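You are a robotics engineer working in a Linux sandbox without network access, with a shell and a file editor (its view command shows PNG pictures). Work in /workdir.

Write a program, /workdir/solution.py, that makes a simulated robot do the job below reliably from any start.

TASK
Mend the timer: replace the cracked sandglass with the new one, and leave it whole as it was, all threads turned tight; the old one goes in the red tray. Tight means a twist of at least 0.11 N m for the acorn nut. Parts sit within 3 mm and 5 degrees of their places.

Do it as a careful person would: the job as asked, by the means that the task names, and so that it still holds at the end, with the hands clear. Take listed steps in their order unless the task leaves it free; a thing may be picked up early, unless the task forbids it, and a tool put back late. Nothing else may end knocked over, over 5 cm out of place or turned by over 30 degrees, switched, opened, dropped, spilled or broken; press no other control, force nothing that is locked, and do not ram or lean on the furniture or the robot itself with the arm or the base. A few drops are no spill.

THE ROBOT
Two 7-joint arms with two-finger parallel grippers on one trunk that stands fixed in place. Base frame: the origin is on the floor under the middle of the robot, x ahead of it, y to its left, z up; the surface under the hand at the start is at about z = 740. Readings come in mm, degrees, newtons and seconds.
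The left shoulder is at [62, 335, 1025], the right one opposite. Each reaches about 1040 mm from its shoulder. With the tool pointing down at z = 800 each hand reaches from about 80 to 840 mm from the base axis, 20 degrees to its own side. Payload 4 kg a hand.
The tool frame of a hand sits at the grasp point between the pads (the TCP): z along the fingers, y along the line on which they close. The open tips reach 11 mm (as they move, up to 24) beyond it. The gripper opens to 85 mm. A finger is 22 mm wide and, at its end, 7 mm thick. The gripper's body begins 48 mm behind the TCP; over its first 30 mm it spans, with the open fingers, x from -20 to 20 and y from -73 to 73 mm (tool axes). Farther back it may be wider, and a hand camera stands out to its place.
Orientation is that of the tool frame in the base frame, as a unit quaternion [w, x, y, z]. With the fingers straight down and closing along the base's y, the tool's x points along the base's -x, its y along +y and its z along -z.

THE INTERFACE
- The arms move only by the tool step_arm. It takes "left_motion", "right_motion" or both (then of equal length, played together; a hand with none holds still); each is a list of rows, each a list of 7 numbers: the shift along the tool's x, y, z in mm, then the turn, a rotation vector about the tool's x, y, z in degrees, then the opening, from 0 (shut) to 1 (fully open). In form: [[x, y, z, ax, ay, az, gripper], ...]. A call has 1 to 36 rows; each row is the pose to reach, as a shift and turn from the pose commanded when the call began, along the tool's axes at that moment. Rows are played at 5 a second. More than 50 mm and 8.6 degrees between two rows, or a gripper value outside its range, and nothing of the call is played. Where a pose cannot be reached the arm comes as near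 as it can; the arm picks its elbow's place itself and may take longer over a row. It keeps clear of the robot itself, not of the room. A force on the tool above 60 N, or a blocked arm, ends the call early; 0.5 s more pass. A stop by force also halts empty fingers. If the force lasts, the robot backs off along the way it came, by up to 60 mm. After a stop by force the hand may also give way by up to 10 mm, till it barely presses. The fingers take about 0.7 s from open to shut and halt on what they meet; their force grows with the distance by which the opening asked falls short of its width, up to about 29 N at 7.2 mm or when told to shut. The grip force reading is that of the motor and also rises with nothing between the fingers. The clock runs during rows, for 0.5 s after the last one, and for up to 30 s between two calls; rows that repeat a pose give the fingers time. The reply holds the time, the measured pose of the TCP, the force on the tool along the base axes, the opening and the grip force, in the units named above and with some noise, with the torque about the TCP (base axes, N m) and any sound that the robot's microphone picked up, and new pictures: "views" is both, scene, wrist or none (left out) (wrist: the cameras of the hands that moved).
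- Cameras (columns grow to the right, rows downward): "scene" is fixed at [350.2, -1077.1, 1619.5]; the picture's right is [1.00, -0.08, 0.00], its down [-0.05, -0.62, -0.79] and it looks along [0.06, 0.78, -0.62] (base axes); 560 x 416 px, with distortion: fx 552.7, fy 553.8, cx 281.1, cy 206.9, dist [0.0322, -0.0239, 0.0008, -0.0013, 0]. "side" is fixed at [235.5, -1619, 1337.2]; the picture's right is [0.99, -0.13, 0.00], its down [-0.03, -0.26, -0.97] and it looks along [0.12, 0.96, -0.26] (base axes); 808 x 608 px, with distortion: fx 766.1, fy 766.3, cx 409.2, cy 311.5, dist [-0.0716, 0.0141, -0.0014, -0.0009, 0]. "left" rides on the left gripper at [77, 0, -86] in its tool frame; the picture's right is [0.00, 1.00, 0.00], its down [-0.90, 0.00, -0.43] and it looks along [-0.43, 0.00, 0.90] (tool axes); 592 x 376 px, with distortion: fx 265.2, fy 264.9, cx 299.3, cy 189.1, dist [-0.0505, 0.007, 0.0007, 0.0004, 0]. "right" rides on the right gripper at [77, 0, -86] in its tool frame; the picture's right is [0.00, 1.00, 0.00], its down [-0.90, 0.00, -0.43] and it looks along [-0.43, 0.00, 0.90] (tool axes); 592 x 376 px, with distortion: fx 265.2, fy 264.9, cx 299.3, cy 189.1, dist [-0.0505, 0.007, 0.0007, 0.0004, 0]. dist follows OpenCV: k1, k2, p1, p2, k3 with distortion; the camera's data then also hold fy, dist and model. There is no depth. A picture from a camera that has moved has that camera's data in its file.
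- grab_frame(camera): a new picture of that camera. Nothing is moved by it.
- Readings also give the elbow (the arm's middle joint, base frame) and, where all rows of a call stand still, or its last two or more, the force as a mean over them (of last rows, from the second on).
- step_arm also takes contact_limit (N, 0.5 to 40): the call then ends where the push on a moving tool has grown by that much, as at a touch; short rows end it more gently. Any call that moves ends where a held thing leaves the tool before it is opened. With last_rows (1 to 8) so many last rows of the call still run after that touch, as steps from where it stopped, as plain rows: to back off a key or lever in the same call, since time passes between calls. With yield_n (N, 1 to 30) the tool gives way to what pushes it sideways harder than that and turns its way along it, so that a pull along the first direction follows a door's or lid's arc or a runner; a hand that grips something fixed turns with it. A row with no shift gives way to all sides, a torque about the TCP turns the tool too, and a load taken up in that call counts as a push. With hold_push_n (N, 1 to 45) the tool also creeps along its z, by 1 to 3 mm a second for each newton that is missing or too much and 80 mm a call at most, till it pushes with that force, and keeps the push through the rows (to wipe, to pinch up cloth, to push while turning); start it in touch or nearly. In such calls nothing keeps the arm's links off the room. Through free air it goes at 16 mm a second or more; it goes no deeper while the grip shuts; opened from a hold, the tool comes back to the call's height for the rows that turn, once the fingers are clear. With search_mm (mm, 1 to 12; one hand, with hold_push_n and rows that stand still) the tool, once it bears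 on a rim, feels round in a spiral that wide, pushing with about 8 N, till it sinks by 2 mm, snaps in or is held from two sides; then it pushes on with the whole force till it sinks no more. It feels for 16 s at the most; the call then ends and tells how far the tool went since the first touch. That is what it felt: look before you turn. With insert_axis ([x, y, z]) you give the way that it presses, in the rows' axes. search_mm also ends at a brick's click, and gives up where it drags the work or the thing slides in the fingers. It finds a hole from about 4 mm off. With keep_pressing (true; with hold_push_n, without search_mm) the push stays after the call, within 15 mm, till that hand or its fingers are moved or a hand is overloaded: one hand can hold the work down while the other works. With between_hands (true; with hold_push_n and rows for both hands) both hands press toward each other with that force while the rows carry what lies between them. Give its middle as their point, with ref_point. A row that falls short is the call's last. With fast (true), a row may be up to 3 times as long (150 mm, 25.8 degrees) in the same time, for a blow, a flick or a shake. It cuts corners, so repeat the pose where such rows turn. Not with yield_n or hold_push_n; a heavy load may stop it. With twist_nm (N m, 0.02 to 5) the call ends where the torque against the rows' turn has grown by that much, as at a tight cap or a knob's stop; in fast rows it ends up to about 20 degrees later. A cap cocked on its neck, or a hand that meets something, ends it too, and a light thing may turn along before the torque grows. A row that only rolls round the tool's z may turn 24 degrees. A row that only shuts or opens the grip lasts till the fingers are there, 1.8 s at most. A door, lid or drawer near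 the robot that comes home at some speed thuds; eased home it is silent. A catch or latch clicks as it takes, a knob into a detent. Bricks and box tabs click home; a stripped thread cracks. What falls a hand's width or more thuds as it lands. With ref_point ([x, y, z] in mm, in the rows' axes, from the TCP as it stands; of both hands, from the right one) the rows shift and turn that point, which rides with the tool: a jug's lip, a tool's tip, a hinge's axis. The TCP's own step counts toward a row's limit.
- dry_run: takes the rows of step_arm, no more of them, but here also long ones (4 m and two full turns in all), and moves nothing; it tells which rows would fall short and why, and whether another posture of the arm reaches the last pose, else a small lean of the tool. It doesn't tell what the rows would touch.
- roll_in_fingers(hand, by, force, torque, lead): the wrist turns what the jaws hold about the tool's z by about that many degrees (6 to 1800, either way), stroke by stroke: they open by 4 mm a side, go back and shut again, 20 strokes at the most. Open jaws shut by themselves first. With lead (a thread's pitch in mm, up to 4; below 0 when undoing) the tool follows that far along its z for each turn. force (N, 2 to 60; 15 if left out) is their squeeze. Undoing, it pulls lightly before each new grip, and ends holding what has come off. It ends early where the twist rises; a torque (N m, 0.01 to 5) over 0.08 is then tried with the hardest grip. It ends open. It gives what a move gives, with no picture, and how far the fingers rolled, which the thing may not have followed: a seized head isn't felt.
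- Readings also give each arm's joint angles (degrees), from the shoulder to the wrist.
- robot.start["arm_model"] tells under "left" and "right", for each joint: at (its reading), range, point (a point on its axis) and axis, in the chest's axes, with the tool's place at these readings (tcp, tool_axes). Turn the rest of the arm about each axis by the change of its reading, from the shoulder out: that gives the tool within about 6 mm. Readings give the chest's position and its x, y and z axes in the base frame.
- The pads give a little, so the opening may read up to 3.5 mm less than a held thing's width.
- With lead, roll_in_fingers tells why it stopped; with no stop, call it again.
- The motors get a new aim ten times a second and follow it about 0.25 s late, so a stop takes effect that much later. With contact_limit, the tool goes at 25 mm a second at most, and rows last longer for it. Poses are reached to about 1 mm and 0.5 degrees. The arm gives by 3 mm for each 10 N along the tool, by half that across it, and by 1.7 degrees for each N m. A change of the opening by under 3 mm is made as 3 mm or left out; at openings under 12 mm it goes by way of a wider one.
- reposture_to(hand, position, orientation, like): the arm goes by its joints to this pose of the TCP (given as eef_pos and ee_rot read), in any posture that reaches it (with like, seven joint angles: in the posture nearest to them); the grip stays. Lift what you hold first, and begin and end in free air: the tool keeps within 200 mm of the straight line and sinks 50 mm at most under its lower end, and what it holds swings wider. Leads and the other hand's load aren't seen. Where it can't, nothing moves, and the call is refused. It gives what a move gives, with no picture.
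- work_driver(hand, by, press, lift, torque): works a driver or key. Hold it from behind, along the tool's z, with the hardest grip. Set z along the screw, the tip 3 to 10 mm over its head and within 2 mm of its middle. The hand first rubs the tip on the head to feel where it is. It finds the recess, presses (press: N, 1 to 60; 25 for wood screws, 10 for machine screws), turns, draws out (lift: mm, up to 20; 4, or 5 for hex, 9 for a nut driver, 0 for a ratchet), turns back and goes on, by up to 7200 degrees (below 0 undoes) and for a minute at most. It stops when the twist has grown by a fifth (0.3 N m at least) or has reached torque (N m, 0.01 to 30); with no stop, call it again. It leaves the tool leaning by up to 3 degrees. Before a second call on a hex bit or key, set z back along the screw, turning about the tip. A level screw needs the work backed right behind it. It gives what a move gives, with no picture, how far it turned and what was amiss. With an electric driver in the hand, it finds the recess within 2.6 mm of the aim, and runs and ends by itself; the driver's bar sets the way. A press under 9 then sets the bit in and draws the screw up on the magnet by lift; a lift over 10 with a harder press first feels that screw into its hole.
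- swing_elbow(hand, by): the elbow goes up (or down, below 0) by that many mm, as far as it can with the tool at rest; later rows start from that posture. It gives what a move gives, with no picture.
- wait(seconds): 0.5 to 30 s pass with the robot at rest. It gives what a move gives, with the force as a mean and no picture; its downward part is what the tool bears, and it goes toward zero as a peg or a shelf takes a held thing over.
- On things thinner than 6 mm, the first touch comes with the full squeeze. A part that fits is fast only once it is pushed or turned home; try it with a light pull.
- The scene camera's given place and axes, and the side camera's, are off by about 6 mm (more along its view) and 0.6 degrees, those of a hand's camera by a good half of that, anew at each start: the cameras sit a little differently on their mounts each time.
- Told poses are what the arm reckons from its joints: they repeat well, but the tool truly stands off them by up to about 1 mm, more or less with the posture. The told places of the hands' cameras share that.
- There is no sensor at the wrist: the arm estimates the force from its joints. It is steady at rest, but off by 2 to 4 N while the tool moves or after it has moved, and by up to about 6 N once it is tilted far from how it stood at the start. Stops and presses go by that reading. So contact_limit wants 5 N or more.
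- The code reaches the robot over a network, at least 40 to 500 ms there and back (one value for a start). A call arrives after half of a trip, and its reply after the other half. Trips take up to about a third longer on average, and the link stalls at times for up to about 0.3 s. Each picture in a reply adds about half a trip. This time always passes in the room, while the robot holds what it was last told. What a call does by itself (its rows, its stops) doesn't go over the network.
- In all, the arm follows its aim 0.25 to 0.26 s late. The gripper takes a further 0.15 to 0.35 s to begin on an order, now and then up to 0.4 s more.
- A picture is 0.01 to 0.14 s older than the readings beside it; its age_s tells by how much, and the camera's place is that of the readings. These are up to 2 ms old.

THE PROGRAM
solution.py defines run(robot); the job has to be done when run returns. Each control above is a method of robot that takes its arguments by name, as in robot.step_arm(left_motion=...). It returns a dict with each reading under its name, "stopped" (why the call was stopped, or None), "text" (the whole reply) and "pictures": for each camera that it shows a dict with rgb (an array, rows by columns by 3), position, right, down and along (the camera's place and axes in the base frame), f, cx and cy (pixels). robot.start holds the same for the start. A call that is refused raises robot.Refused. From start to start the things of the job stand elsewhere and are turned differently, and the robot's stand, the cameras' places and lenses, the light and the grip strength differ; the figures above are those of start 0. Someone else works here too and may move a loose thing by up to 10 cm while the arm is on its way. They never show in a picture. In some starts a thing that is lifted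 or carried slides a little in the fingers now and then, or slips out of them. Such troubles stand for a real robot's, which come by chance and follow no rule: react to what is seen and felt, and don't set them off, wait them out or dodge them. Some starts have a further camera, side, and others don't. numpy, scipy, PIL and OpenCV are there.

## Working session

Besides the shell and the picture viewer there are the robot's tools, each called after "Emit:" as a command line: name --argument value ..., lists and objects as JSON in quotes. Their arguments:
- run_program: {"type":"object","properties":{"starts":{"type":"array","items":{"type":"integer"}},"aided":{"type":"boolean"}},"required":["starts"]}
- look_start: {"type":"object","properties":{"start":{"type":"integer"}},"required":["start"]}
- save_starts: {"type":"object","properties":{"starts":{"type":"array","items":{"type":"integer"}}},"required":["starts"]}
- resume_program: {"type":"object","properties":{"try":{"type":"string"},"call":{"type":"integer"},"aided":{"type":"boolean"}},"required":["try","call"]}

Start 0 reads:
clock: 0.0
left_eef_pos: [362.0, 101.3, 1150.4]
left_ee_rot: [-0.001, 0.0, 1.0, 0.0]
left_force: [0.0, 0.0, 0.0]
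left_ft_torque: [0.01, 0.0, 0.0]
left_opening: 85.3
left_finger_force: 0.0
left_joint angles: [21.9, 9.9, -19.0, 76.9, 3.2, 93.7, 139.7]
left_elbow: [126.9, 309.1, 1439.9]
right_eef_pos: [387.8, -247.1, 1134.8]
right_ee_rot: [0.001, -0.001, 1.0, 0.0]
right_force: [0.0, -0.1, 0.0]
right_ft_torque: [0.01, -0.01, 0.0]
right_opening: 85.3
right_finger_force: 0.1
right_joint angles: [-49.0, 21.9, -90.4, 85.4, 22.1, 94.4, 140.4]
right_elbow: [150.9, -451.9, 1417.0]
chest position: [-0.1, -0.0, 1024.9]
chest axes: [[1.0, 0.0004, 0.0], [-0.0004, 1.0, 0.0], [0.0, 0.0, 1.0]]
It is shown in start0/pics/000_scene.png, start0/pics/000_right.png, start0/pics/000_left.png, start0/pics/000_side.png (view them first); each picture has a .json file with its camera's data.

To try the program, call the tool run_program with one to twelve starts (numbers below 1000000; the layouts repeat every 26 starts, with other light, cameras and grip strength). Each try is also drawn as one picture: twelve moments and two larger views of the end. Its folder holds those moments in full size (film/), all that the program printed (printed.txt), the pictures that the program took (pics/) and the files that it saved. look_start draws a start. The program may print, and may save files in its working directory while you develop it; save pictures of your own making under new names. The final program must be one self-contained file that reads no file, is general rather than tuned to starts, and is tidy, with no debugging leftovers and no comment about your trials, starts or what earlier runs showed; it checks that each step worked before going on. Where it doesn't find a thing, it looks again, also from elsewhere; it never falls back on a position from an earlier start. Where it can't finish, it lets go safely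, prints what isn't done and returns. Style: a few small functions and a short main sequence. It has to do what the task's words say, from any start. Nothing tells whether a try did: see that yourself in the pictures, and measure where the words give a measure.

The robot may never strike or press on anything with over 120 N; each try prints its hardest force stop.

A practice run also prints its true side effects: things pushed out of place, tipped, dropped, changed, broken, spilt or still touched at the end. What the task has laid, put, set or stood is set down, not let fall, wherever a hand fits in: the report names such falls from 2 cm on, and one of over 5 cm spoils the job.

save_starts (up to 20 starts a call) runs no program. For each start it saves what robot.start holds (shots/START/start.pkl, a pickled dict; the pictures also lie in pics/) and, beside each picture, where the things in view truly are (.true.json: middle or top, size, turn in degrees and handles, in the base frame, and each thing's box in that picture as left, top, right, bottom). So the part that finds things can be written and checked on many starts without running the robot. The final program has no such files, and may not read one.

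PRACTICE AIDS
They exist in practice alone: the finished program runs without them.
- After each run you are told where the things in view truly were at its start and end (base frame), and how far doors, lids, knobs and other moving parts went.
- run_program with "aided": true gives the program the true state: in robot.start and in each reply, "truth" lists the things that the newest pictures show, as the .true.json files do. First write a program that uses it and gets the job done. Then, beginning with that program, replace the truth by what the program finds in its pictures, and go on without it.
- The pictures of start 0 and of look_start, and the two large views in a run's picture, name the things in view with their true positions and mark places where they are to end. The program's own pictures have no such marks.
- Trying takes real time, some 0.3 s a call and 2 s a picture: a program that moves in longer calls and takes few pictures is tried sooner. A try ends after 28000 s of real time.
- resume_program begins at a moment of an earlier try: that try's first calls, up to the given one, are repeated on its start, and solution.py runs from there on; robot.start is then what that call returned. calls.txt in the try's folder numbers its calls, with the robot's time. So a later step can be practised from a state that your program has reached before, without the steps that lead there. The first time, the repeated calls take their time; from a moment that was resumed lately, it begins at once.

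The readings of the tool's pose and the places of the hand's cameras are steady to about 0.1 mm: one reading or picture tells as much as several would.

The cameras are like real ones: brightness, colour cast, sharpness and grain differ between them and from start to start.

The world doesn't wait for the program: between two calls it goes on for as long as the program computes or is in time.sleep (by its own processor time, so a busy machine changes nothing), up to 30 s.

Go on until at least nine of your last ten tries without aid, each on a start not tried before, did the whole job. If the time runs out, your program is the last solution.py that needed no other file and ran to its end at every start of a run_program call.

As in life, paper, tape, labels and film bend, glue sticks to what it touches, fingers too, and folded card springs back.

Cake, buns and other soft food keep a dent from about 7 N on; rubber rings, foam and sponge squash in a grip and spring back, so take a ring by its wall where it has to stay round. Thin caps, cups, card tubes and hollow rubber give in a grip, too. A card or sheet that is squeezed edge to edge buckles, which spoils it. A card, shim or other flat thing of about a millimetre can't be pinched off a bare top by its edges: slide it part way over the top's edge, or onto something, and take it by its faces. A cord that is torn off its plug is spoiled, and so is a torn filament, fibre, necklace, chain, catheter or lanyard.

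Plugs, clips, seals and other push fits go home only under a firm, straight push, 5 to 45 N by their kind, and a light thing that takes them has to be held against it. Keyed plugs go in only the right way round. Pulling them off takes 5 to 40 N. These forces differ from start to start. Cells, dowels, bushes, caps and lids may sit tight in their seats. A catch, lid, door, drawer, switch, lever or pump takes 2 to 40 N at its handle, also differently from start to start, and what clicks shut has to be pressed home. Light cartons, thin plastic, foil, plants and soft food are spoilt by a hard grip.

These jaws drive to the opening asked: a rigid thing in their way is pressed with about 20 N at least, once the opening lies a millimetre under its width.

```bash
cd /workdir; ls -laR . | head -50; cat start0/pics/*.json; nproc; free -g; python3 -V
```

```text
.:
total 16
drwxr-xr-x  4 agent agent 4096 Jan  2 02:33 .
drwxr-xr-x 22 root  root  4096 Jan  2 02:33 ..
drwxr-xr-x  2 agent agent 4096 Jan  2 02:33 pics
drwxr-xr-x  3 agent agent 4096 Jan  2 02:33 start0

./pics:
total 8
drwxr-xr-x 2 agent agent 4096 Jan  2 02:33 .
drwxr-xr-x 4 agent agent 4096 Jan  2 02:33 ..

./start0:
total 12
drwxr-xr-x 3 agent agent 4096 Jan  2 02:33 .
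drwxr-xr-x 4 agent agent 4096 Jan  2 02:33 ..
drwxr-xr-x 2 agent agent 4096 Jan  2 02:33 pics

./start0/pics:
total 1588
drwxr-xr-x 2 agent agent   4096 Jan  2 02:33 .
drwxr-xr-x 3 agent agent   4096 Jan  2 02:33 ..
-rw-r--r-- 1 agent agent    268 Jan  1  1970 000_left.json
-rw-r--r-- 1 agent agent 276749 Jan  1  1970 000_left.png
-rw-r--r-- 1 agent agent    272 Jan  1  1970 000_right.json
-rw-r--r-- 1 agent agent 291426 Jan  1  1970 000_right.png
-rw-r--r-- 1 agent agent    277 Jan  1  1970 000_scene.json
-rw-r--r-- 1 agent agent 336854 Jan  1  1970 000_scene.png
-rw-r--r-- 1 agent agent    276 Jan  1  1970 000_side.json
-rw-r--r-- 1 agent agent 686004 Jan  1  1970 000_side.png
{"position": [285.5, 101.4, 1236.7], "right": [0.0009, 1.0, -0.0017], "down": [0.9032, -0.0, 0.4291], "along": [0.4291, -0.0018, -0.9032], "f": 265.2, "cx": 299.3, "cy": 189.1, "fy": 264.9, "dist": [-0.0505, 0.007, 0.0007, 0.0004, 0], "model": "radial", "age_s": 0.05}{"position": [311.3, -247.1, 1219.6], "right": [-0.0012, 1.0, -0.0027], "down": [0.9022, 0.0022, 0.4313], "along": [0.4313, -0.002, -0.9022], "f": 265.2, "cx": 299.3, "cy": 189.1, "fy": 264.9, "dist": [-0.0505, 0.007, 0.0007, 0.0004, 0], "model": "radial", "age_s": 0.045}{"position": [350.2, -1077.1, 1619.5], "right": [0.9972, -0.0752, 0.0], "down": [-0.0464, -0.6159, -0.7865], "along": [0.0591, 0.7843, -0.6176], "f": 552.7, "cx": 281.1, "cy": 206.9, "fy": 553.8, "dist": [0.0322, -0.0239, 0.0008, -0.0013, 0], "model": "radial", "age_s": 0.051}{"position": [235.5, -1619.0, 1337.2], "right": [0.9916, -0.1295, 0.0], "down": [-0.0339, -0.2595, -0.9651], "along": [0.125, 0.957, -0.2617], "f": 766.1, "cx": 409.2, "cy": 311.5, "fy": 766.3, "dist": [-0.0716, 0.0141, -0.0014, -0.0009, 0], "model": "radial", "age_s": 0.024}2
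               total        used        free      shared  buff/cache   available
Mem:               3           0           3           0           0           3
Swap:              0           0           0
Python 3.13.15
```

View /workdir/start0/pics/000_scene.png

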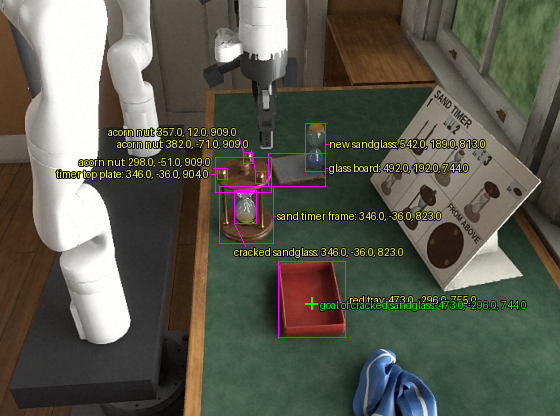

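View /workdir/start0/pics/000_right.png

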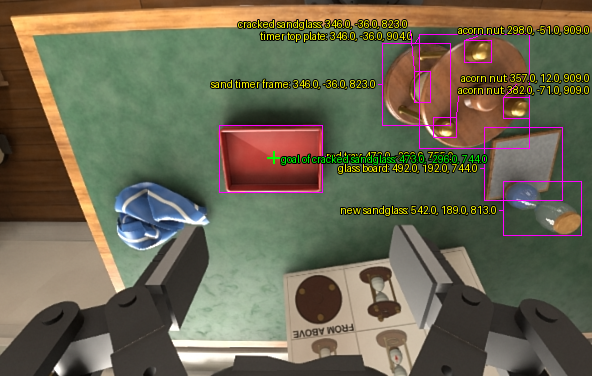

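View /workdir/start0/pics/000_left.png

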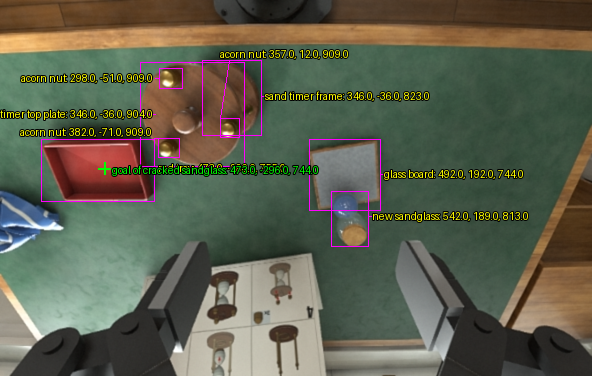

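View /workdir/start0/pics/000_side.png

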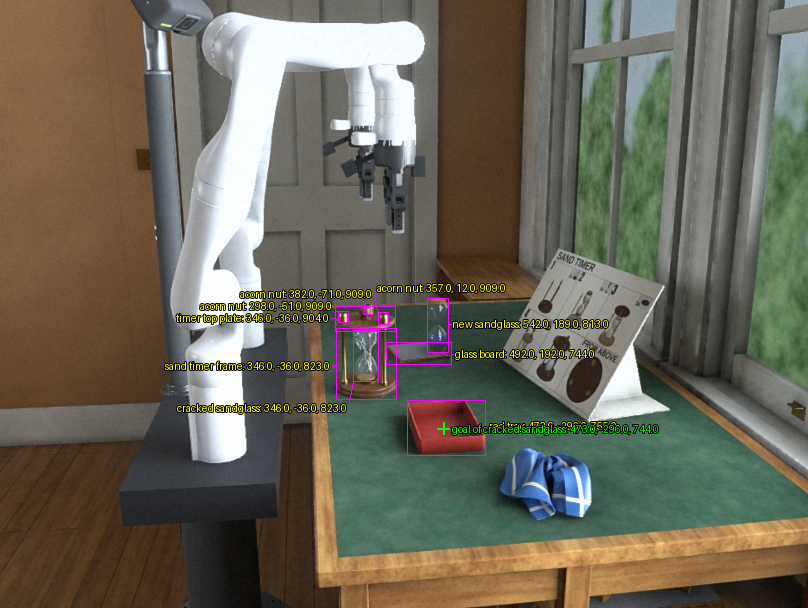

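Emit:
save_starts --starts '[0,1,2,3,4,5,6,7,8,9,10,11,12]'

```text
shots/0: start.pkl, pics/000_scene.true.json, pics/000_right.true.json, pics/000_left.true.json, pics/000_side.true.json
shots/1: start.pkl, pics/000_scene.true.json, pics/000_right.true.json, pics/000_left.true.json, pics/000_side.true.json
shots/2: start.pkl, pics/000_scene.true.json, pics/000_right.true.json, pics/000_left.true.json, pics/000_side.true.json
shots/3: start.pkl, pics/000_scene.true.json, pics/000_right.true.json, pics/000_left.true.json, pics/000_side.true.json
shots/4: start.pkl, pics/000_scene.true.json, pics/000_right.true.json, pics/000_left.true.json, pics/000_side.true.json
shots/5: start.pkl, pics/000_scene.true.json, pics/000_right.true.json, pics/000_left.true.json, pics/000_side.true.json
shots/6: start.pkl, pics/000_scene.true.json, pics/000_right.true.json, pics/000_left.true.json, pics/000_side.true.json
shots/7: start.pkl, pics/000_scene.true.json, pics/000_right.true.json, pics/000_left.true.json, pics/000_side.true.json
shots/8: start.pkl, pics/000_scene.true.json, pics/000_right.true.json, pics/000_left.true.json, pics/000_side.true.json
shots/9: start.pkl, pics/000_scene.true.json, pics/000_right.true.json, pics/000_left.true.json, pics/000_side.true.json
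shots/10: start.pkl, pics/000_scene.true.json, pics/000_right.true.json, pics/000_left.true.json, pics/000_side.true.json
shots/11: start.pkl, pics/000_scene.true.json, pics/000_right.true.json, pics/000_left.true.json, pics/000_side.true.json
shots/12: start.pkl, pics/000_scene.true.json, pics/000_right.true.json, pics/000_left.true.json, pics/000_side.true.json
```

```bash
cd /workdir; ls -R shots | head -40; cat shots/0/pics/*left*.true.json
```

```text
shots:
0
1
10
11
12
2
3
4
5
6
7
8
9

shots/0:
pics
start.pkl

shots/0/pics:
000_left.json
000_left.png
000_left.true.json
000_right.json
000_right.png
000_right.true.json
000_scene.json
000_scene.png
000_scene.true.json
000_side.json
000_side.png
000_side.true.json

shots/1:
pics
start.pkl

shots/1/pics:
000_left.json
000_left.png
{"time_s": 0.0, "things": [{"name": "sand timer frame", "centre": [346.0, -36.0, 823.0], "size": [132.0, 132.0, 166.0], "yaw": -133.0, "tilt": 0, "foot_top_z": [740.0, 906.0], "box": [202, 60, 261, 135]}, {"name": "new sandglass", "centre": [542.0, 189.0, 813.0], "size": [52.0, 49.0, 130.0], "yaw": 55.0, "tilt": 0, "foot_top_z": [748.0, 878.0], "box": [331, 191, 368, 246]}, {"name": "timer top plate", "centre": [346.0, -36.0, 904.0], "size": [128.0, 128.0, 41.0], "yaw": -133.0, "tilt": 0, "foot_top_z": [884.0, 925.0], "box": [140, 62, 244, 166]}, {"name": "acorn nut", "centre": [382.0, -71.0, 909.0], "size": [21.0, 21.0, 22.0], "yaw": -133.0, "tilt": 0, "foot_top_z": [898.0, 920.0], "box": [158, 138, 179, 157]}, {"name": "acorn nut", "centre": [357.0, 12.0, 909.0], "size": [21.0, 21.0, 22.0], "yaw": -133.0, "tilt": 0, "foot_top_z": [898.0, 920.0], "box": [220, 118, 239, 137]}, {"name": "acorn nut", "centre": [298.0, -51.0, 909.0], "size": [21.0, 21.0, 22.0], "yaw": -133.0, "tilt": 0, "foot_top_z":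 [898.0, 920.0], "box": [159, 68, 182, 88]}, {"name": "cracked sandglass", "centre": [346.0, -36.0, 823.0], "size": [52.0, 49.0, 130.0], "yaw": -133.0, "tilt": 0, "foot_top_z": [758.0, 888.0]}, {"name": "red tray", "top": [473.0, -296.0, 744.0], "size": [170.0, 110.0], "yaw": -90.0}, {"name": "red tray", "centre": [473.0, -296.0, 755.0], "size": [180.0, 120.0, 30.0], "yaw": -90.0, "tilt": 0, "foot_top_z": [740.0, 770.0], "box": [41, 139, 154, 201]}, {"name": "glass board", "centre": [492.0, 192.0, 744.0], "size": [130.0, 130.0, 8.0], "yaw": -80.0, "tilt": 0, "foot_top_z": [740.0, 748.0], "box": [309, 139, 380, 210]}]}
```

Emit:
save_starts --starts '[13,14,15,16,17,18,19,20,21,22,23,24,25]'

```text
shots/13: start.pkl, pics/000_scene.true.json, pics/000_right.true.json, pics/000_left.true.json, pics/000_side.true.json
shots/14: start.pkl, pics/000_scene.true.json, pics/000_right.true.json, pics/000_left.true.json, pics/000_side.true.json
shots/15: start.pkl, pics/000_scene.true.json, pics/000_right.true.json, pics/000_left.true.json, pics/000_side.true.json
shots/16: start.pkl, pics/000_scene.true.json, pics/000_right.true.json, pics/000_left.true.json, pics/000_side.true.json
shots/17: start.pkl, pics/000_scene.true.json, pics/000_right.true.json, pics/000_left.true.json, pics/000_side.true.json
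shots/18: start.pkl, pics/000_scene.true.json, pics/000_right.true.json, pics/000_left.true.json, pics/000_side.true.json
shots/19: start.pkl, pics/000_scene.true.json, pics/000_right.true.json, pics/000_left.true.json, pics/000_side.true.json
shots/20: start.pkl, pics/000_scene.true.json, pics/000_right.true.json, pics/000_left.true.json, pics/000_side.true.json
shots/21: start.pkl, pics/000_scene.true.json, pics/000_right.true.json, pics/000_left.true.json, pics/000_side.true.json
shots/22: start.pkl, pics/000_scene.true.json, pics/000_right.true.json, pics/000_left.true.json, pics/000_side.true.json
shots/23: start.pkl, pics/000_scene.true.json, pics/000_right.true.json, pics/000_left.true.json, pics/000_side.true.json
shots/24: start.pkl, pics/000_scene.true.json, pics/000_right.true.json, pics/000_left.true.json, pics/000_side.true.json
shots/25: start.pkl, pics/000_scene.true.json, pics/000_right.true.json, pics/000_left.true.json, pics/000_side.true.json
```

```bash
cd /workdir; cat > /tmp/a.py <<'E'
import pickle, json, glob, numpy as np
d=pickle.load(open('shots/0/start.pkl','rb'))
for k,v in d.items():
    if k=='pictures':
        for c,p in v.items(): print(c,{a:(b.shape if hasattr(b,'shape') and a=='rgb' else b) for a,b in p.items()})
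    else: print(k,repr(v))
for s in range(26):
    d=pickle.load(open(f'shots/{s}/start.pkl','rb'))
    th={}
    for f in glob.glob(f'shots/{s}/pics/*.true.json'):
        for t in json.load(open(f))['things']:
            if 'centre' in t: th[(t['name'],tuple(t['centre']))]=t
    print(s,list(d['pictures']),d['left_eef_pos'],d['right_eef_pos'], d['chest position'])
    for k,t in sorted(th.items()): print('    ',t['name'],t['centre'],t['size'],t['yaw'],t['foot_top_z'])
E
python3 /tmp/a.py
```

```text
stopped None
text 'clock: 0.0\nleft_eef_pos: [362.0, 101.3, 1150.4]\nleft_ee_rot: [-0.001, 0.0, 1.0, 0.0]\nleft_force: [0.0, 0.0, 0.0]\nleft_ft_torque: [0.01, 0.0, 0.0]\nleft_opening: 85.3\nleft_finger_force: 0.0\nleft_joint angles: [21.9, 9.9, -19.0, 76.9, 3.2, 93.7, 139.7]\nleft_elbow: [126.9, 309.1, 1439.9]\nright_eef_pos: [387.8, -247.1, 1134.8]\nright_ee_rot: [0.001, -0.001, 1.0, 0.0]\nright_force: [0.0, -0.1, 0.0]\nright_ft_torque: [0.01, -0.01, 0.0]\nright_opening: 85.3\nright_finger_force: 0.1\nright_joint angles: [-49.0, 21.9, -90.4, 85.4, 22.1, 94.4, 140.4]\nright_elbow: [150.9, -451.9, 1417.0]\nchest position: [-0.1, -0.0, 1024.9]\nchest axes: [[1.0, 0.0004, 0.0], [-0.0004, 1.0, 0.0], [0.0, 0.0, 1.0]]'
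clock 0.0
left_eef_pos [362.0, 101.3, 1150.4]
left_ee_rot [-0.001, 0.0, 1.0, 0.0]
left_force [0.0, 0.0, 0.0]
left_ft_torque [0.01, 0.0, 0.0]
left_opening 85.3
left_finger_force 0.0
left_joint angles [21.9, 9.9, -19.0, 76.9, 3.2, 93.7, 139.7]
left_elbow [126.9, 309.1, 1439.9]
right_eef_pos [387.8, -247.1, 1134.8]
right_ee_rot [0.001, -0.001, 1.0, 0.0]
right_force [0.0, -0.1, 0.0]
right_ft_torque [0.01, -0.01, 0.0]
right_opening 85.3
right_finger_force 0.1
right_joint angles [-49.0, 21.9, -90.4, 85.4, 22.1, 94.4, 140.4]
right_elbow [150.9, -451.9, 1417.0]
chest position [-0.1, -0.0, 1024.9]
chest axes [[1.0, 0.0004, 0.0], [-0.0004, 1.0, 0.0], [0.0, 0.0, 1.0]]
scene {'position': array([  350.2, -1077.1,  1619.5]), 'right': array([ 0.9972, -0.0752,  0.    ]), 'down': array([-0.0464, -0.6159, -0.7865]), 'along': array([ 0.0591,  0.7843, -0.6176]), 'f': 552.7, 'cx': 281.1, 'cy': 206.9, 'fy': 553.8, 'dist': array([ 0.0322, -0.0239,  0.0008, -0.0013,  0.    ]), 'model': 'radial', 'age_s': 0.051, 'rgb': (416, 560, 3)}
right {'position': array([ 311.3, -247.1, 1219.6]), 'right': array([-0.0012,  1.    , -0.0027]), 'down': array([0.9022, 0.0022, 0.4313]), 'along': array([ 0.4313, -0.002 , -0.9022]), 'f': 265.2, 'cx': 299.3, 'cy': 189.1, 'fy': 264.9, 'dist': array([-0.0505,  0.007 ,  0.0007,  0.0004,  0.    ]), 'model': 'radial', 'age_s': 0.045, 'rgb': (376, 592, 3)}
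left {'position': array([ 285.5,  101.4, 1236.7]), 'right': array([ 9.0e-04,  1.0e+00, -1.7e-03]), 'down': array([ 0.9032, -0.    ,  0.4291]), 'along': array([ 0.4291, -0.0018, -0.9032]), 'f': 265.2, 'cx': 299.3, 'cy': 189.1, 'fy': 264.9, 'dist': array([-0.0505,  0.007 ,  0.0007,  0.0004,  0.    ]), 'model': 'radial', 'age_s': 0.05, 'rgb': (376, 592, 3)}
side {'position': array([  235.5, -1619. ,  1337.2]), 'right': array([ 0.9916, -0.1295,  0.    ]), 'down': array([-0.0339, -0.2595, -0.9651]), 'along': array([ 0.125 ,  0.957 , -0.2617]), 'f': 766.1, 'cx': 409.2, 'cy': 311.5, 'fy': 766.3, 'dist': array([-0.0716,  0.0141, -0.0014, -0.0009,  0.    ]), 'model': 'radial', 'age_s': 0.024, 'rgb': (608, 808, 3)}
arm_model {'left': {'at': [21.86, 9.93, -18.95, 76.94, 3.2, 93.74, 139.69], 'range': [[-175.0, 175.0], [-126.0, 126.0], [-175.0, 175.0], [2.0, 145.0], [-175.0, 175.0], [-117.0, 117.0], [-175.0, 175.0]], 'point': [[60.0, 330.0, -128.4], [62.0, 335.0, 0.0], [98.1, 327.4, 207.2], [127.6, 309.0, 414.8], [282.0, 169.5, 428.4], [362.5, 101.0, 435.2], [362.1, 101.0, 267.7]], 'axis': [[0.0, 0.0, -1.0], [0.3724, 0.9281, 0.0], [0.1601, -0.0642, 0.985], [0.6491, 0.7586, -0.056], [0.7606, -0.6461, 0.0636], [0.6474, 0.7621, -0.0004], [-0.0015, 0.0007, -1.0]], 'slides': [False, False, False, False, False, False, False], 'tcp': [361.9, 101.1, 125.7], 'tool_axes': [[-1.0, 0.0006, 0.0015], [0.0006, 1.0, 0.0007], [-0.0015, 0.0007, -1.0]]}, 'right': {'at': [-48.98, 21.94, -90.44, 85.36, 22.06, 94.43, 140.38], 'range': [[-175.0, 175.0], [-126.0, 126.0], [-175.0, 175.0], [2.0, 145.0], [-175.0, 175.0], [-117.0, 117.0], [-175.0, 175.0]], 'point': [[60.0, -330.0, -128.4], [55.9, -333.5, 0.0], [102.7, -397.0, 195.1], [150.4, -451.9, 392.7], [306.4, -314.8, 411.3], [387.5, -247.2, 419.5], [387.6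, -247.1, 252.1]], 'axis': [[0.0, 0.0, 1.0], [0.7544, 0.6564, 0.0], [-0.2453, 0.2819, -0.9276], [-0.6146, 0.6947, 0.3737], [-0.7671, -0.6368, -0.0778], [-0.6386, 0.7695, -0.0009], [-0.001, 0.0003, 1.0]], 'slides': [False, False, False, False, False, False, False], 'tcp': [387.8, -247.1, 110.0], 'tool_axes': [[-1.0, -0.0012, -0.001], [-0.0012, 1.0, -0.0003], [0.001, -0.0003, -1.0]]}}
0 ['scene', 'right', 'left', 'side'] [362.0, 101.3, 1150.4] [387.8, -247.1, 1134.8] [-0.1, -0.0, 1024.9]
     acorn nut [298.0, -51.0, 909.0] [21.0, 21.0, 22.0] -133.0 [898.0, 920.0]
     acorn nut [357.0, 12.0, 909.0] [21.0, 21.0, 22.0] -133.0 [898.0, 920.0]
     acorn nut [382.0, -71.0, 909.0] [21.0, 21.0, 22.0] -133.0 [898.0, 920.0]
     cracked sandglass [346.0, -36.0, 823.0] [52.0, 49.0, 130.0] -133.0 [758.0, 888.0]
     glass board [492.0, 192.0, 744.0] [130.0, 130.0, 8.0] -80.0 [740.0, 748.0]
     new sandglass [542.0, 189.0, 813.0] [52.0, 49.0, 130.0] 55.0 [748.0, 878.0]
     red tray [473.0, -296.0, 755.0] [180.0, 120.0, 30.0] -90.0 [740.0, 770.0]
     sand timer frame [346.0, -36.0, 823.0] [132.0, 132.0, 166.0] -133.0 [740.0, 906.0]
     timer top plate [346.0, -36.0, 904.0] [128.0, 128.0, 41.0] -133.0 [884.0, 925.0]
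1 ['scene', 'right', 'left', 'side'] [350.1, 139.3, 1159.0] [441.8, -127.5, 1091.7] [0.1, -0.1, 1024.6]
     acorn nut [492.0, 54.0, 909.0] [21.0, 21.0, 22.0] -121.0 [898.0, 920.0]
     acorn nut [536.0, 129.0, 909.0] [21.0, 21.0, 22.0] -121.0 [898.0, 920.0]
     acorn nut [579.0, 53.0, 909.0] [21.0, 21.0, 22.0] -121.0 [898.0, 920.0]
     cracked sandglass [536.0, 79.0, 823.0] [52.0, 49.0, 130.0] -121.0 [758.0, 888.0]
     new sandglass [529.0, 286.0, 813.0] [52.0, 49.0, 130.0] -68.0 [748.0, 878.0]
     red tray [573.0, -187.0, 755.0] [180.0, 120.0, 30.0] -67.0 [740.0, 770.0]
     sand timer frame [536.0, 79.0, 823.0] [132.0, 132.0, 166.0] -121.0 [740.0, 906.0]
     timer top plate [535.0, 79.0, 904.0] [128.0, 128.0, 41.0] -121.0 [884.0, 925.0]
2 ['scene', 'right', 'left', 'side'] [448.0, 307.3, 1087.6] [433.2, -154.7, 1087.2] [0.0, -0.1, 1024.7]
     acorn nut [507.0, 55.0, 909.0] [21.0, 21.0, 22.0] -110.0 [898.0, 920.0]
     acorn nut [536.0, 136.0, 909.0] [21.0, 21.0, 22.0] -110.0 [898.0, 920.0]
     acorn nut [592.0, 70.0, 909.0] [21.0, 21.0, 22.0] -110.0 [898.0, 920.0]
     cracked sandglass [545.0, 87.0, 823.0] [52.0, 49.0, 130.0] -110.0 [758.0, 888.0]
     glass board [544.0, 300.0, 744.0] [130.0, 130.0, 8.0] -116.0 [740.0, 748.0]
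     new sandglass [477.0, 292.0, 813.0] [52.0, 49.0, 130.0] -132.0 [748.0, 878.0]
     red tray [486.0, -148.0, 755.0] [180.0, 120.0, 30.0] -71.0 [740.0, 770.0]
     sand timer frame [545.0, 87.0, 823.0] [132.0, 132.0, 166.0] -110.0 [740.0, 906.0]
     timer top plate [545.0, 87.0, 904.0] [128.0, 128.0, 41.0] -110.0 [884.0, 925.0]
3 ['scene', 'right', 'left', 'side'] [428.0, 170.2, 1092.5] [340.7, -160.1, 1172.2] [0.0, 0.0, 1024.8]
     acorn nut [496.0, 39.0, 909.0] [21.0, 21.0, 22.0] -142.0 [898.0, 920.0]
     acorn nut [563.0, 93.0, 909.0] [21.0, 21.0, 22.0] -142.0 [898.0, 920.0]
     acorn nut [576.0, 7.0, 909.0] [21.0, 21.0, 22.0] -142.0 [898.0, 920.0]
     cracked sandglass [545.0, 46.0, 823.0] [52.0, 49.0, 130.0] -142.0 [758.0, 888.0]
     glass board [485.0, 319.0, 744.0] [130.0, 130.0, 8.0] -107.0 [740.0, 748.0]
     new sandglass [419.0, 290.0, 813.0] [52.0, 49.0, 130.0] 127.0 [748.0, 878.0]
     red tray [448.0, -200.0, 755.0] [180.0, 120.0, 30.0] -80.0 [740.0, 770.0]
     sand timer frame [545.0, 46.0, 823.0] [132.0, 132.0, 166.0] -142.0 [740.0, 906.0]
     timer top plate [545.0, 46.0, 904.0] [128.0, 128.0, 41.0] -142.0 [884.0, 925.0]
4 ['scene', 'right', 'left', 'side'] [402.3, 222.7, 1103.9] [435.6, -147.4, 1120.0] [-0.1, 0.2, 1024.9]
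     acorn nut [567.0, 38.0, 909.0] [21.0, 21.0, 22.0] -100.0 [898.0, 920.0]
     acorn nut [583.0, 123.0, 909.0] [21.0, 21.0, 22.0] -100.0 [898.0, 920.0]
     acorn nut [649.0, 67.0, 909.0] [21.0, 21.0, 22.0] -100.0 [898.0, 920.0]
     cracked sandglass [599.0, 76.0, 823.0] [52.0, 49.0, 130.0] -100.0 [758.0, 888.0]
     glass board [487.0, 255.0, 744.0] [130.0, 130.0, 8.0] -88.0 [740.0, 748.0]
     new sandglass [329.0, 328.0, 765.0] [52.0, 49.0, 130.0] -99.0 [729.0, 800.0]
     red tray [437.0, -210.0, 755.0] [180.0, 120.0, 30.0] -107.0 [740.0, 770.0]
     sand timer frame [599.0, 76.0, 823.0] [132.0, 132.0, 166.0] -100.0 [740.0, 906.0]
     timer top plate [599.0, 76.0, 904.0] [128.0, 128.0, 41.0] -100.0 [884.0, 925.0]
5 ['scene', 'right', 'left', 'side'] [435.2, 149.5, 1121.6] [432.9, -154.2, 1118.5] [0.1, 0.0, 1024.8]
     acorn nut [327.0, 14.0, 909.0] [21.0, 21.0, 22.0] -143.0 [898.0, 920.0]
     acorn nut [396.0, 66.0, 909.0] [21.0, 21.0, 22.0] -143.0 [898.0, 920.0]
     acorn nut [407.0, -20.0, 909.0] [21.0, 21.0, 22.0] -143.0 [898.0, 920.0]
     cracked sandglass [377.0, 20.0, 823.0] [52.0, 49.0, 130.0] -143.0 [758.0, 888.0]
     glass board [482.0, 259.0, 744.0] [130.0, 130.0, 8.0] -94.0 [740.0, 748.0]
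     new sandglass [328.0, 310.0, 765.0] [52.0, 49.0, 130.0] 84.0 [732.0, 797.0]
     red tray [469.0, -237.0, 755.0] [180.0, 120.0, 30.0] -90.0 [740.0, 770.0]
     sand timer frame [377.0, 20.0, 823.0] [132.0, 132.0, 166.0] -143.0 [740.0, 906.0]
     timer top plate [377.0, 20.0, 904.0] [128.0, 128.0, 41.0] -143.0 [884.0, 925.0]
6 ['scene', 'right', 'left', 'side'] [422.8, 180.7, 1111.1] [412.0, -204.0, 1102.8] [0.1, 0.0, 1024.9]
     acorn nut [472.0, 27.0, 909.0] [21.0, 21.0, 22.0] -70.0 [898.0, 920.0]
     acorn nut [502.0, -55.0, 909.0] [21.0, 21.0, 22.0] -70.0 [898.0, 920.0]
     acorn nut [557.0, 12.0, 909.0] [21.0, 21.0, 22.0] -70.0 [898.0, 920.0]
     cracked sandglass [510.0, -5.0, 823.0] [52.0, 49.0, 130.0] -70.0 [758.0, 888.0]
     glass board [529.0, 195.0, 744.0] [130.0, 130.0, 8.0] -83.0 [740.0, 748.0]
     new sandglass [375.0, 209.0, 765.0] [52.0, 49.0, 130.0] -90.0 [729.0, 800.0]
     red tray [533.0, -250.0, 755.0] [180.0, 120.0, 30.0] -80.0 [740.0, 770.0]
     sand timer frame [510.0, -5.0, 823.0] [132.0, 132.0, 166.0] -70.0 [740.0, 906.0]
     timer top plate [510.0, -6.0, 904.0] [128.0, 128.0, 41.0] -70.0 [884.0, 925.0]
7 ['scene', 'right', 'left', 'side'] [407.6, 212.2, 1159.2] [437.7, -137.6, 1102.2] [-0.1, -0.0, 1025.0]
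     acorn nut [475.0, 17.0, 909.0] [21.0, 21.0, 22.0] -116.0 [898.0, 920.0]
     acorn nut [513.0, 94.0, 909.0] [21.0, 21.0, 22.0] -116.0 [898.0, 920.0]
     acorn nut [562.0, 23.0, 909.0] [21.0, 21.0, 22.0] -116.0 [898.0, 920.0]
     cracked sandglass [517.0, 45.0, 823.0] [52.0, 49.0, 130.0] -116.0 [758.0, 888.0]
     new sandglass [667.0, 301.0, 813.0] [52.0, 49.0, 130.0] -147.0 [748.0, 878.0]
     red tray [607.0, -206.0, 755.0] [180.0, 120.0, 30.0] -110.0 [740.0, 770.0]
     sand timer frame [517.0, 45.0, 823.0] [132.0, 132.0, 166.0] -116.0 [740.0, 906.0]
     timer top plate [516.0, 45.0, 904.0] [128.0, 128.0, 41.0] -116.0 [884.0, 925.0]
8 ['scene', 'right', 'left', 'side'] [391.8, 239.6, 1170.3] [441.0, -129.3, 1113.7] [0.1, 0.1, 1024.9]
     acorn nut [564.0, 110.0, 909.0] [21.0, 21.0, 22.0] -110.0 [898.0, 920.0]
     acorn nut [594.0, 192.0, 909.0] [21.0, 21.0, 22.0] -110.0 [898.0, 920.0]
     acorn nut [650.0, 125.0, 909.0] [21.0, 21.0, 22.0] -110.0 [898.0, 920.0]
     cracked sandglass [603.0, 142.0, 823.0] [52.0, 49.0, 130.0] -110.0 [758.0, 888.0]
     new sandglass [463.0, 398.0, 813.0] [52.0, 49.0, 130.0] -96.0 [748.0, 878.0]
     red tray [519.0, -70.0, 755.0] [180.0, 120.0, 30.0] -105.0 [740.0, 770.0]
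     sand timer frame [603.0, 142.0, 823.0] [132.0, 132.0, 166.0] -110.0 [740.0, 906.0]
     timer top plate [602.0, 143.0, 904.0] [128.0, 128.0, 41.0] -110.0 [884.0, 925.0]
9 ['scene', 'right', 'left', 'side'] [368.1, 76.0, 1161.2] [371.5, -271.8, 1128.4] [-0.0, -0.0, 1024.8]
     acorn nut [402.0, -29.0, 909.0] [21.0, 21.0, 22.0] -159.0 [898.0, 920.0]
     acorn nut [470.0, -84.0, 909.0] [21.0, 21.0, 22.0] -159.0 [898.0, 920.0]
     acorn nut [483.0, 2.0, 909.0] [21.0, 21.0, 22.0] -159.0 [898.0, 920.0]
     cracked sandglass [452.0, -37.0, 823.0] [52.0, 49.0, 130.0] -159.0 [758.0, 888.0]
     new sandglass [616.0, 195.0, 813.0] [52.0, 49.0, 130.0] -19.0 [748.0, 878.0]
     red tray [538.0, -280.0, 755.0] [180.0, 120.0, 30.0] -88.0 [740.0, 770.0]
     sand timer frame [452.0, -37.0, 823.0] [132.0, 132.0, 166.0] -159.0 [740.0, 906.0]
     timer top plate [451.0, -37.0, 904.0] [128.0, 128.0, 41.0] -159.0 [884.0, 925.0]
10 ['scene', 'right', 'left', 'side'] [342.9, 154.0, 1176.3] [416.0, -197.1, 1128.6] [0.0, -0.1, 1024.7]
     acorn nut [541.0, 60.0, 909.0] [21.0, 21.0, 22.0] -77.0 [898.0, 920.0]
     acorn nut [561.0, -24.0, 909.0] [21.0, 21.0, 22.0] -77.0 [898.0, 920.0]
     acorn nut [624.0, 35.0, 909.0] [21.0, 21.0, 22.0] -77.0 [898.0, 920.0]
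     cracked sandglass [575.0, 24.0, 823.0] [52.0, 49.0, 130.0] -77.0 [758.0, 888.0]
     glass board [441.0, 218.0, 744.0] [130.0, 130.0, 8.0] -97.0 [740.0, 748.0]
     new sandglass [423.0, 218.0, 813.0] [52.0, 49.0, 130.0] -141.0 [748.0, 878.0]
     red tray [473.0, -257.0, 755.0] [180.0, 120.0, 30.0] -86.0 [740.0, 770.0]
     sand timer frame [575.0, 24.0, 823.0] [132.0, 132.0, 166.0] -77.0 [740.0, 906.0]
     timer top plate [575.0, 24.0, 904.0] [128.0, 128.0, 41.0] -77.0 [884.0, 925.0]
11 ['scene', 'right', 'left', 'side'] [409.5, 357.5, 1098.0] [376.0, 10.8, 1116.9] [0.1, -0.3, 1024.8]
     acorn nut [484.0, 205.0, 909.0] [21.0, 21.0, 22.0] -136.0 [898.0, 920.0]
     acorn nut [547.0, 265.0, 909.0] [21.0, 21.0, 22.0] -136.0 [898.0, 920.0]
     acorn nut [567.0, 181.0, 909.0] [21.0, 21.0, 22.0] -136.0 [898.0, 920.0]
     cracked sandglass [533.0, 217.0, 823.0] [52.0, 49.0, 130.0] -136.0 [758.0, 888.0]
     glass board [462.0, 413.0, 744.0] [130.0, 130.0, 8.0] -94.0 [740.0, 748.0]
     new sandglass [512.0, 392.0, 813.0] [52.0, 49.0, 130.0] 128.0 [748.0, 878.0]
     red tray [453.0, -61.0, 755.0] [180.0, 120.0, 30.0] -59.0 [740.0, 770.0]
     sand timer frame [533.0, 217.0, 823.0] [132.0, 132.0, 166.0] -136.0 [740.0, 906.0]
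     timer top plate [532.0, 217.0, 904.0] [128.0, 128.0, 41.0] -136.0 [884.0, 925.0]
12 ['scene', 'right', 'left', 'side'] [346.5, 146.3, 1174.5] [436.7, -144.9, 1074.6] [0.1, -0.1, 1024.9]
     acorn nut [449.0, 32.0, 909.0] [21.0, 21.0, 22.0] -129.0 [898.0, 920.0]
     acorn nut [504.0, 99.0, 909.0] [21.0, 21.0, 22.0] -129.0 [898.0, 920.0]
     acorn nut [535.0, 19.0, 909.0] [21.0, 21.0, 22.0] -129.0 [898.0, 920.0]
     cracked sandglass [496.0, 50.0, 823.0] [52.0, 49.0, 130.0] -129.0 [758.0, 888.0]
     new sandglass [544.0, 224.0, 813.0] [52.0, 49.0, 130.0] -33.0 [748.0, 878.0]
     red tray [566.0, -232.0, 755.0] [180.0, 120.0, 30.0] -70.0 [740.0, 770.0]
     sand timer frame [496.0, 50.0, 823.0] [132.0, 132.0, 166.0] -129.0 [740.0, 906.0]
     timer top plate [496.0, 50.0, 904.0] [128.0, 128.0, 41.0] -129.0 [884.0, 925.0]
13 ['scene', 'right', 'left', 'side'] [484.1, 246.7, 1068.2] [370.0, -67.1, 1140.6] [0.0, 0.0, 1024.9]
     acorn nut [584.0, 89.0, 909.0] [21.0, 21.0, 22.0] -111.0 [898.0, 920.0]
     acorn nut [615.0, 170.0, 909.0] [21.0, 21.0, 22.0] -111.0 [898.0, 920.0]
     acorn nut [670.0, 103.0, 909.0] [21.0, 21.0, 22.0] -111.0 [898.0, 920.0]
     cracked sandglass [623.0, 121.0, 823.0] [52.0, 49.0, 130.0] -111.0 [758.0, 888.0]
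     glass board [539.0, 340.0, 744.0] [130.0, 130.0, 8.0] -80.0 [740.0, 748.0]
     new sandglass [585.0, 364.0, 813.0] [52.0, 49.0, 130.0] -143.0 [748.0, 878.0]
     red tray [522.0, -107.0, 755.0] [180.0, 120.0, 30.0] -85.0 [740.0, 770.0]
     sand timer frame [623.0, 121.0, 823.0] [132.0, 132.0, 166.0] -111.0 [740.0, 906.0]
     timer top plate [623.0, 121.0, 904.0] [128.0, 128.0, 41.0] -111.0 [884.0, 925.0]
14 ['scene', 'right', 'left', 'side'] [395.7, 235.0, 1162.7] [433.9, -152.6, 1132.6] [0.1, -0.0, 1024.8]
     acorn nut [322.0, 71.0, 909.0] [21.0, 21.0, 22.0] -54.0 [898.0, 920.0]
     acorn nut [373.0, 1.0, 909.0] [21.0, 21.0, 22.0] -54.0 [898.0, 920.0]
     acorn nut [408.0, 80.0, 909.0] [21.0, 21.0, 22.0] -54.0 [898.0, 920.0]
     cracked sandglass [368.0, 51.0, 823.0] [52.0, 49.0, 130.0] -54.0 [758.0, 888.0]
     glass board [491.0, 318.0, 744.0] [130.0, 130.0, 8.0] -94.0 [740.0, 748.0]
     new sandglass [446.0, 313.0, 813.0] [52.0, 49.0, 130.0] -179.0 [748.0, 878.0]
     red tray [464.0, -152.0, 755.0] [180.0, 120.0, 30.0] -92.0 [740.0, 770.0]
     sand timer frame [368.0, 51.0, 823.0] [132.0, 132.0, 166.0] -54.0 [740.0, 906.0]
     timer top plate [367.0, 51.0, 904.0] [128.0, 128.0, 41.0] -54.0 [884.0, 925.0]
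15 ['scene', 'right', 'left', 'side'] [404.4, 217.6, 1141.2] [437.5, -140.9, 1100.8] [-0.1, 0.2, 1025.1]
     acorn nut [463.0, 127.0, 909.0] [21.0, 21.0, 22.0] -85.0 [898.0, 920.0]
     acorn nut [471.0, 41.0, 909.0] [21.0, 21.0, 22.0] -85.0 [898.0, 920.0]
     acorn nut [542.0, 91.0, 909.0] [21.0, 21.0, 22.0] -85.0 [898.0, 920.0]
     cracked sandglass [492.0, 86.0, 823.0] [52.0, 49.0, 130.0] -85.0 [758.0, 888.0]
     glass board [454.0, 299.0, 744.0] [130.0, 130.0, 8.0] -80.0 [740.0, 748.0]
     new sandglass [513.0, 292.0, 813.0] [52.0, 49.0, 130.0] 141.0 [748.0, 878.0]
     red tray [461.0, -168.0, 755.0] [180.0, 120.0, 30.0] -127.0 [740.0, 770.0]
     sand timer frame [492.0, 86.0, 823.0] [132.0, 132.0, 166.0] -85.0 [740.0, 906.0]
     timer top plate [492.0, 86.0, 904.0] [128.0, 128.0, 41.0] -85.0 [884.0, 925.0]
16 ['scene', 'right', 'left', 'side'] [446.9, 107.2, 1076.8] [473.6, -267.6, 1071.1] [0.1, 0.1, 1024.9]
     acorn nut [604.0, 25.0, 909.0] [21.0, 21.0, 22.0] -84.0 [898.0, 920.0]
     acorn nut [613.0, -61.0, 909.0] [21.0, 21.0, 22.0] -84.0 [898.0, 920.0]
     acorn nut [683.0, -10.0, 909.0] [21.0, 21.0, 22.0] -84.0 [898.0, 920.0]
     cracked sandglass [633.0, -16.0, 823.0] [52.0, 49.0, 130.0] -84.0 [758.0, 888.0]Traceback (most recent call last):
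  File "/tmp/a.py", line 14, in <module>
    for k,t in sorted(th.items()): print('    ',t['name'],t['centre'],t['size'],t['yaw'],t['foot_top_z'])
                                                                      ~^^^^^^^^
KeyError: 'size'
```

```bash
cd /workdir; cat > /tmp/a.py <<'E'
import pickle, json, glob, numpy as np
for s in range(26):
    d=pickle.load(open(f'shots/{s}/start.pkl','rb'))
    th={}
    for f in glob.glob(f'shots/{s}/pics/*.true.json'):
        for t in json.load(open(f))['things']:
            if 'centre' in t: th[(t['name'],tuple(t['centre']))]=t
    o=f"{s} "
    for k,t in sorted(th.items()):
        if t['name'] in('acorn nut','cracked sandglass','timer top plate'): continue
        o+=f" | {t['name'][:9]} {[int(x) for x in t['centre']]} {t.get('yaw')} {t.get('tilt')}"
        if 'size' not in t: o+=str(t)
    print(o)
import cv2
for part,rng in enumerate([range(0,9),range(9,18),range(18,26)]):
    ims=[pickle.load(open(f'shots/{s}/start.pkl','rb'))['pictures']['scene']['rgb'] for s in rng]
    ims=[cv2.resize(i,(560,416)) for i in ims]
    while len(ims)<9: ims.append(ims[0]*0)
    cv2.imwrite(f'/tmp/m{part}.png',np.vstack([np.hstack(ims[i:i+3]) for i in (0,3,6)])[...,::-1])
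E
python3 /tmp/a.py
```

```text
0  | glass boa [492, 192, 744] -80.0 0 | new sandg [542, 189, 813] 55.0 0 | red tray [473, -296, 755] -90.0 0 | sand time [346, -36, 823] -133.0 0
1  | new sandg [529, 286, 813] -68.0 0 | red tray [573, -187, 755] -67.0 0 | sand time [536, 79, 823] -121.0 0
2  | glass boa [544, 300, 744] -116.0 0 | new sandg [477, 292, 813] -132.0 0 | red tray [486, -148, 755] -71.0 0 | sand time [545, 87, 823] -110.0 0
3  | glass boa [485, 319, 744] -107.0 0 | new sandg [419, 290, 813] 127.0 0 | red tray [448, -200, 755] -80.0 0 | sand time [545, 46, 823] -142.0 0
4  | glass boa [487, 255, 744] -88.0 0 | new sandg [329, 328, 765] -99.0 90 | red tray [437, -210, 755] -107.0 0 | sand time [599, 76, 823] -100.0 0
5  | glass boa [482, 259, 744] -94.0 0 | new sandg [328, 310, 765] 84.0 90 | red tray [469, -237, 755] -90.0 0 | sand time [377, 20, 823] -143.0 0
6  | glass boa [529, 195, 744] -83.0 0 | new sandg [375, 209, 765] -90.0 90 | red tray [533, -250, 755] -80.0 0 | sand time [510, -5, 823] -70.0 0
7  | new sandg [667, 301, 813] -147.0 0 | red tray [607, -206, 755] -110.0 0 | sand time [517, 45, 823] -116.0 0
8  | new sandg [463, 398, 813] -96.0 0 | red tray [519, -70, 755] -105.0 0 | sand time [603, 142, 823] -110.0 0
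9  | new sandg [616, 195, 813] -19.0 0 | red tray [538, -280, 755] -88.0 0 | sand time [452, -37, 823] -159.0 0
10  | glass boa [441, 218, 744] -97.0 0 | new sandg [423, 218, 813] -141.0 0 | red tray [473, -257, 755] -86.0 0 | sand time [575, 24, 823] -77.0 0
11  | glass boa [462, 413, 744] -94.0 0 | new sandg [512, 392, 813] 128.0 0 | red tray [453, -61, 755] -59.0 0 | sand time [533, 217, 823] -136.0 0
12  | new sandg [544, 224, 813] -33.0 0 | red tray [566, -232, 755] -70.0 0 | sand time [496, 50, 823] -129.0 0
13  | glass boa [539, 340, 744] -80.0 0 | new sandg [585, 364, 813] -143.0 0 | red tray [522, -107, 755] -85.0 0 | sand time [623, 121, 823] -111.0 0
14  | glass boa [491, 318, 744] -94.0 0 | new sandg [446, 313, 813] -179.0 0 | red tray [464, -152, 755] -92.0 0 | sand time [368, 51, 823] -54.0 0
15  | glass boa [454, 299, 744] -80.0 0 | new sandg [513, 292, 813] 141.0 0 | red tray [461, -168, 755] -127.0 0 | sand time [492, 86, 823] -85.0 0
16  | duster [647, -496, 763] None None{'name': 'duster', 'centre': [647.0, -496.0, 763.0], 'corners': [[606.0, -582.0, 741.0], [693.0, -574.0, 762.0], [663.0, -388.0, 749.0], [629.0, -392.0, 741.0]], 'top_z': 803.0, 'own_corners': [[703.0, -487.0, 741.0], [651.0, -584.0, 747.0], [606.0, -582.0, 741.0], [663.0, -388.0, 749.0]], 'lies_open': 0.19, 'box': [-8, 194, 51, 258]} | glass boa [500, 260, 744] -83.0 0 | new sandg [489, 102, 765] 13.0 90 | red tray [511, -237, 755] -129.0 0 | sand time [633, -16, 823] -84.0 0
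17  | glass boa [432, 219, 744] -119.0 0 | new sandg [415, 178, 813] -59.0 0 | red tray [461, -221, 755] -125.0 0 | sand time [509, 29, 823] -81.0 0
18  | new sandg [385, 380, 765] -103.0 90 | sand time [627, 154, 823] -69.0 0
19  | glass boa [564, 286, 744] -62.0 0 | new sandg [601, 313, 813] 2.0 0 | red tray [592, -203, 755] -107.0 0 | sand time [501, 48, 823] -22.0 0
20  | glass boa [484, 348, 744] -91.0 0 | new sandg [422, 347, 813] -165.0 0 | red tray [472, -142, 755] -72.0 0 | sand time [453, 103, 823] -120.0 0
21  | glass boa [535, 300, 744] -90.0 0 | new sandg [383, 270, 765] -81.0 90 | red tray [493, -212, 755] -72.0 0 | sand time [629, 29, 823] -104.0 0
22  | glass boa [487, 260, 744] -101.0 0 | new sandg [426, 220, 813] 70.0 0 | red tray [486, -220, 755] -90.0 0 | sand time [386, 2, 823] -101.0 0
23  | new sandg [485, 312, 813] -23.0 0 | sand time [607, 118, 823] -67.0 0
24  | glass boa [565, 352, 744] -95.0 0 | new sandg [619, 334, 813] -120.0 0 | red tray [574, -109, 755] -120.0 0 | sand time [692, 113, 823] -118.0 0
25  | glass boa [534, 199, 744] -86.0 0 | new sandg [475, 132, 813] 70.0 0 | red tray [512, -250, 755] -76.0 0 | sand time [558, -32, 823] -156.0 0
```

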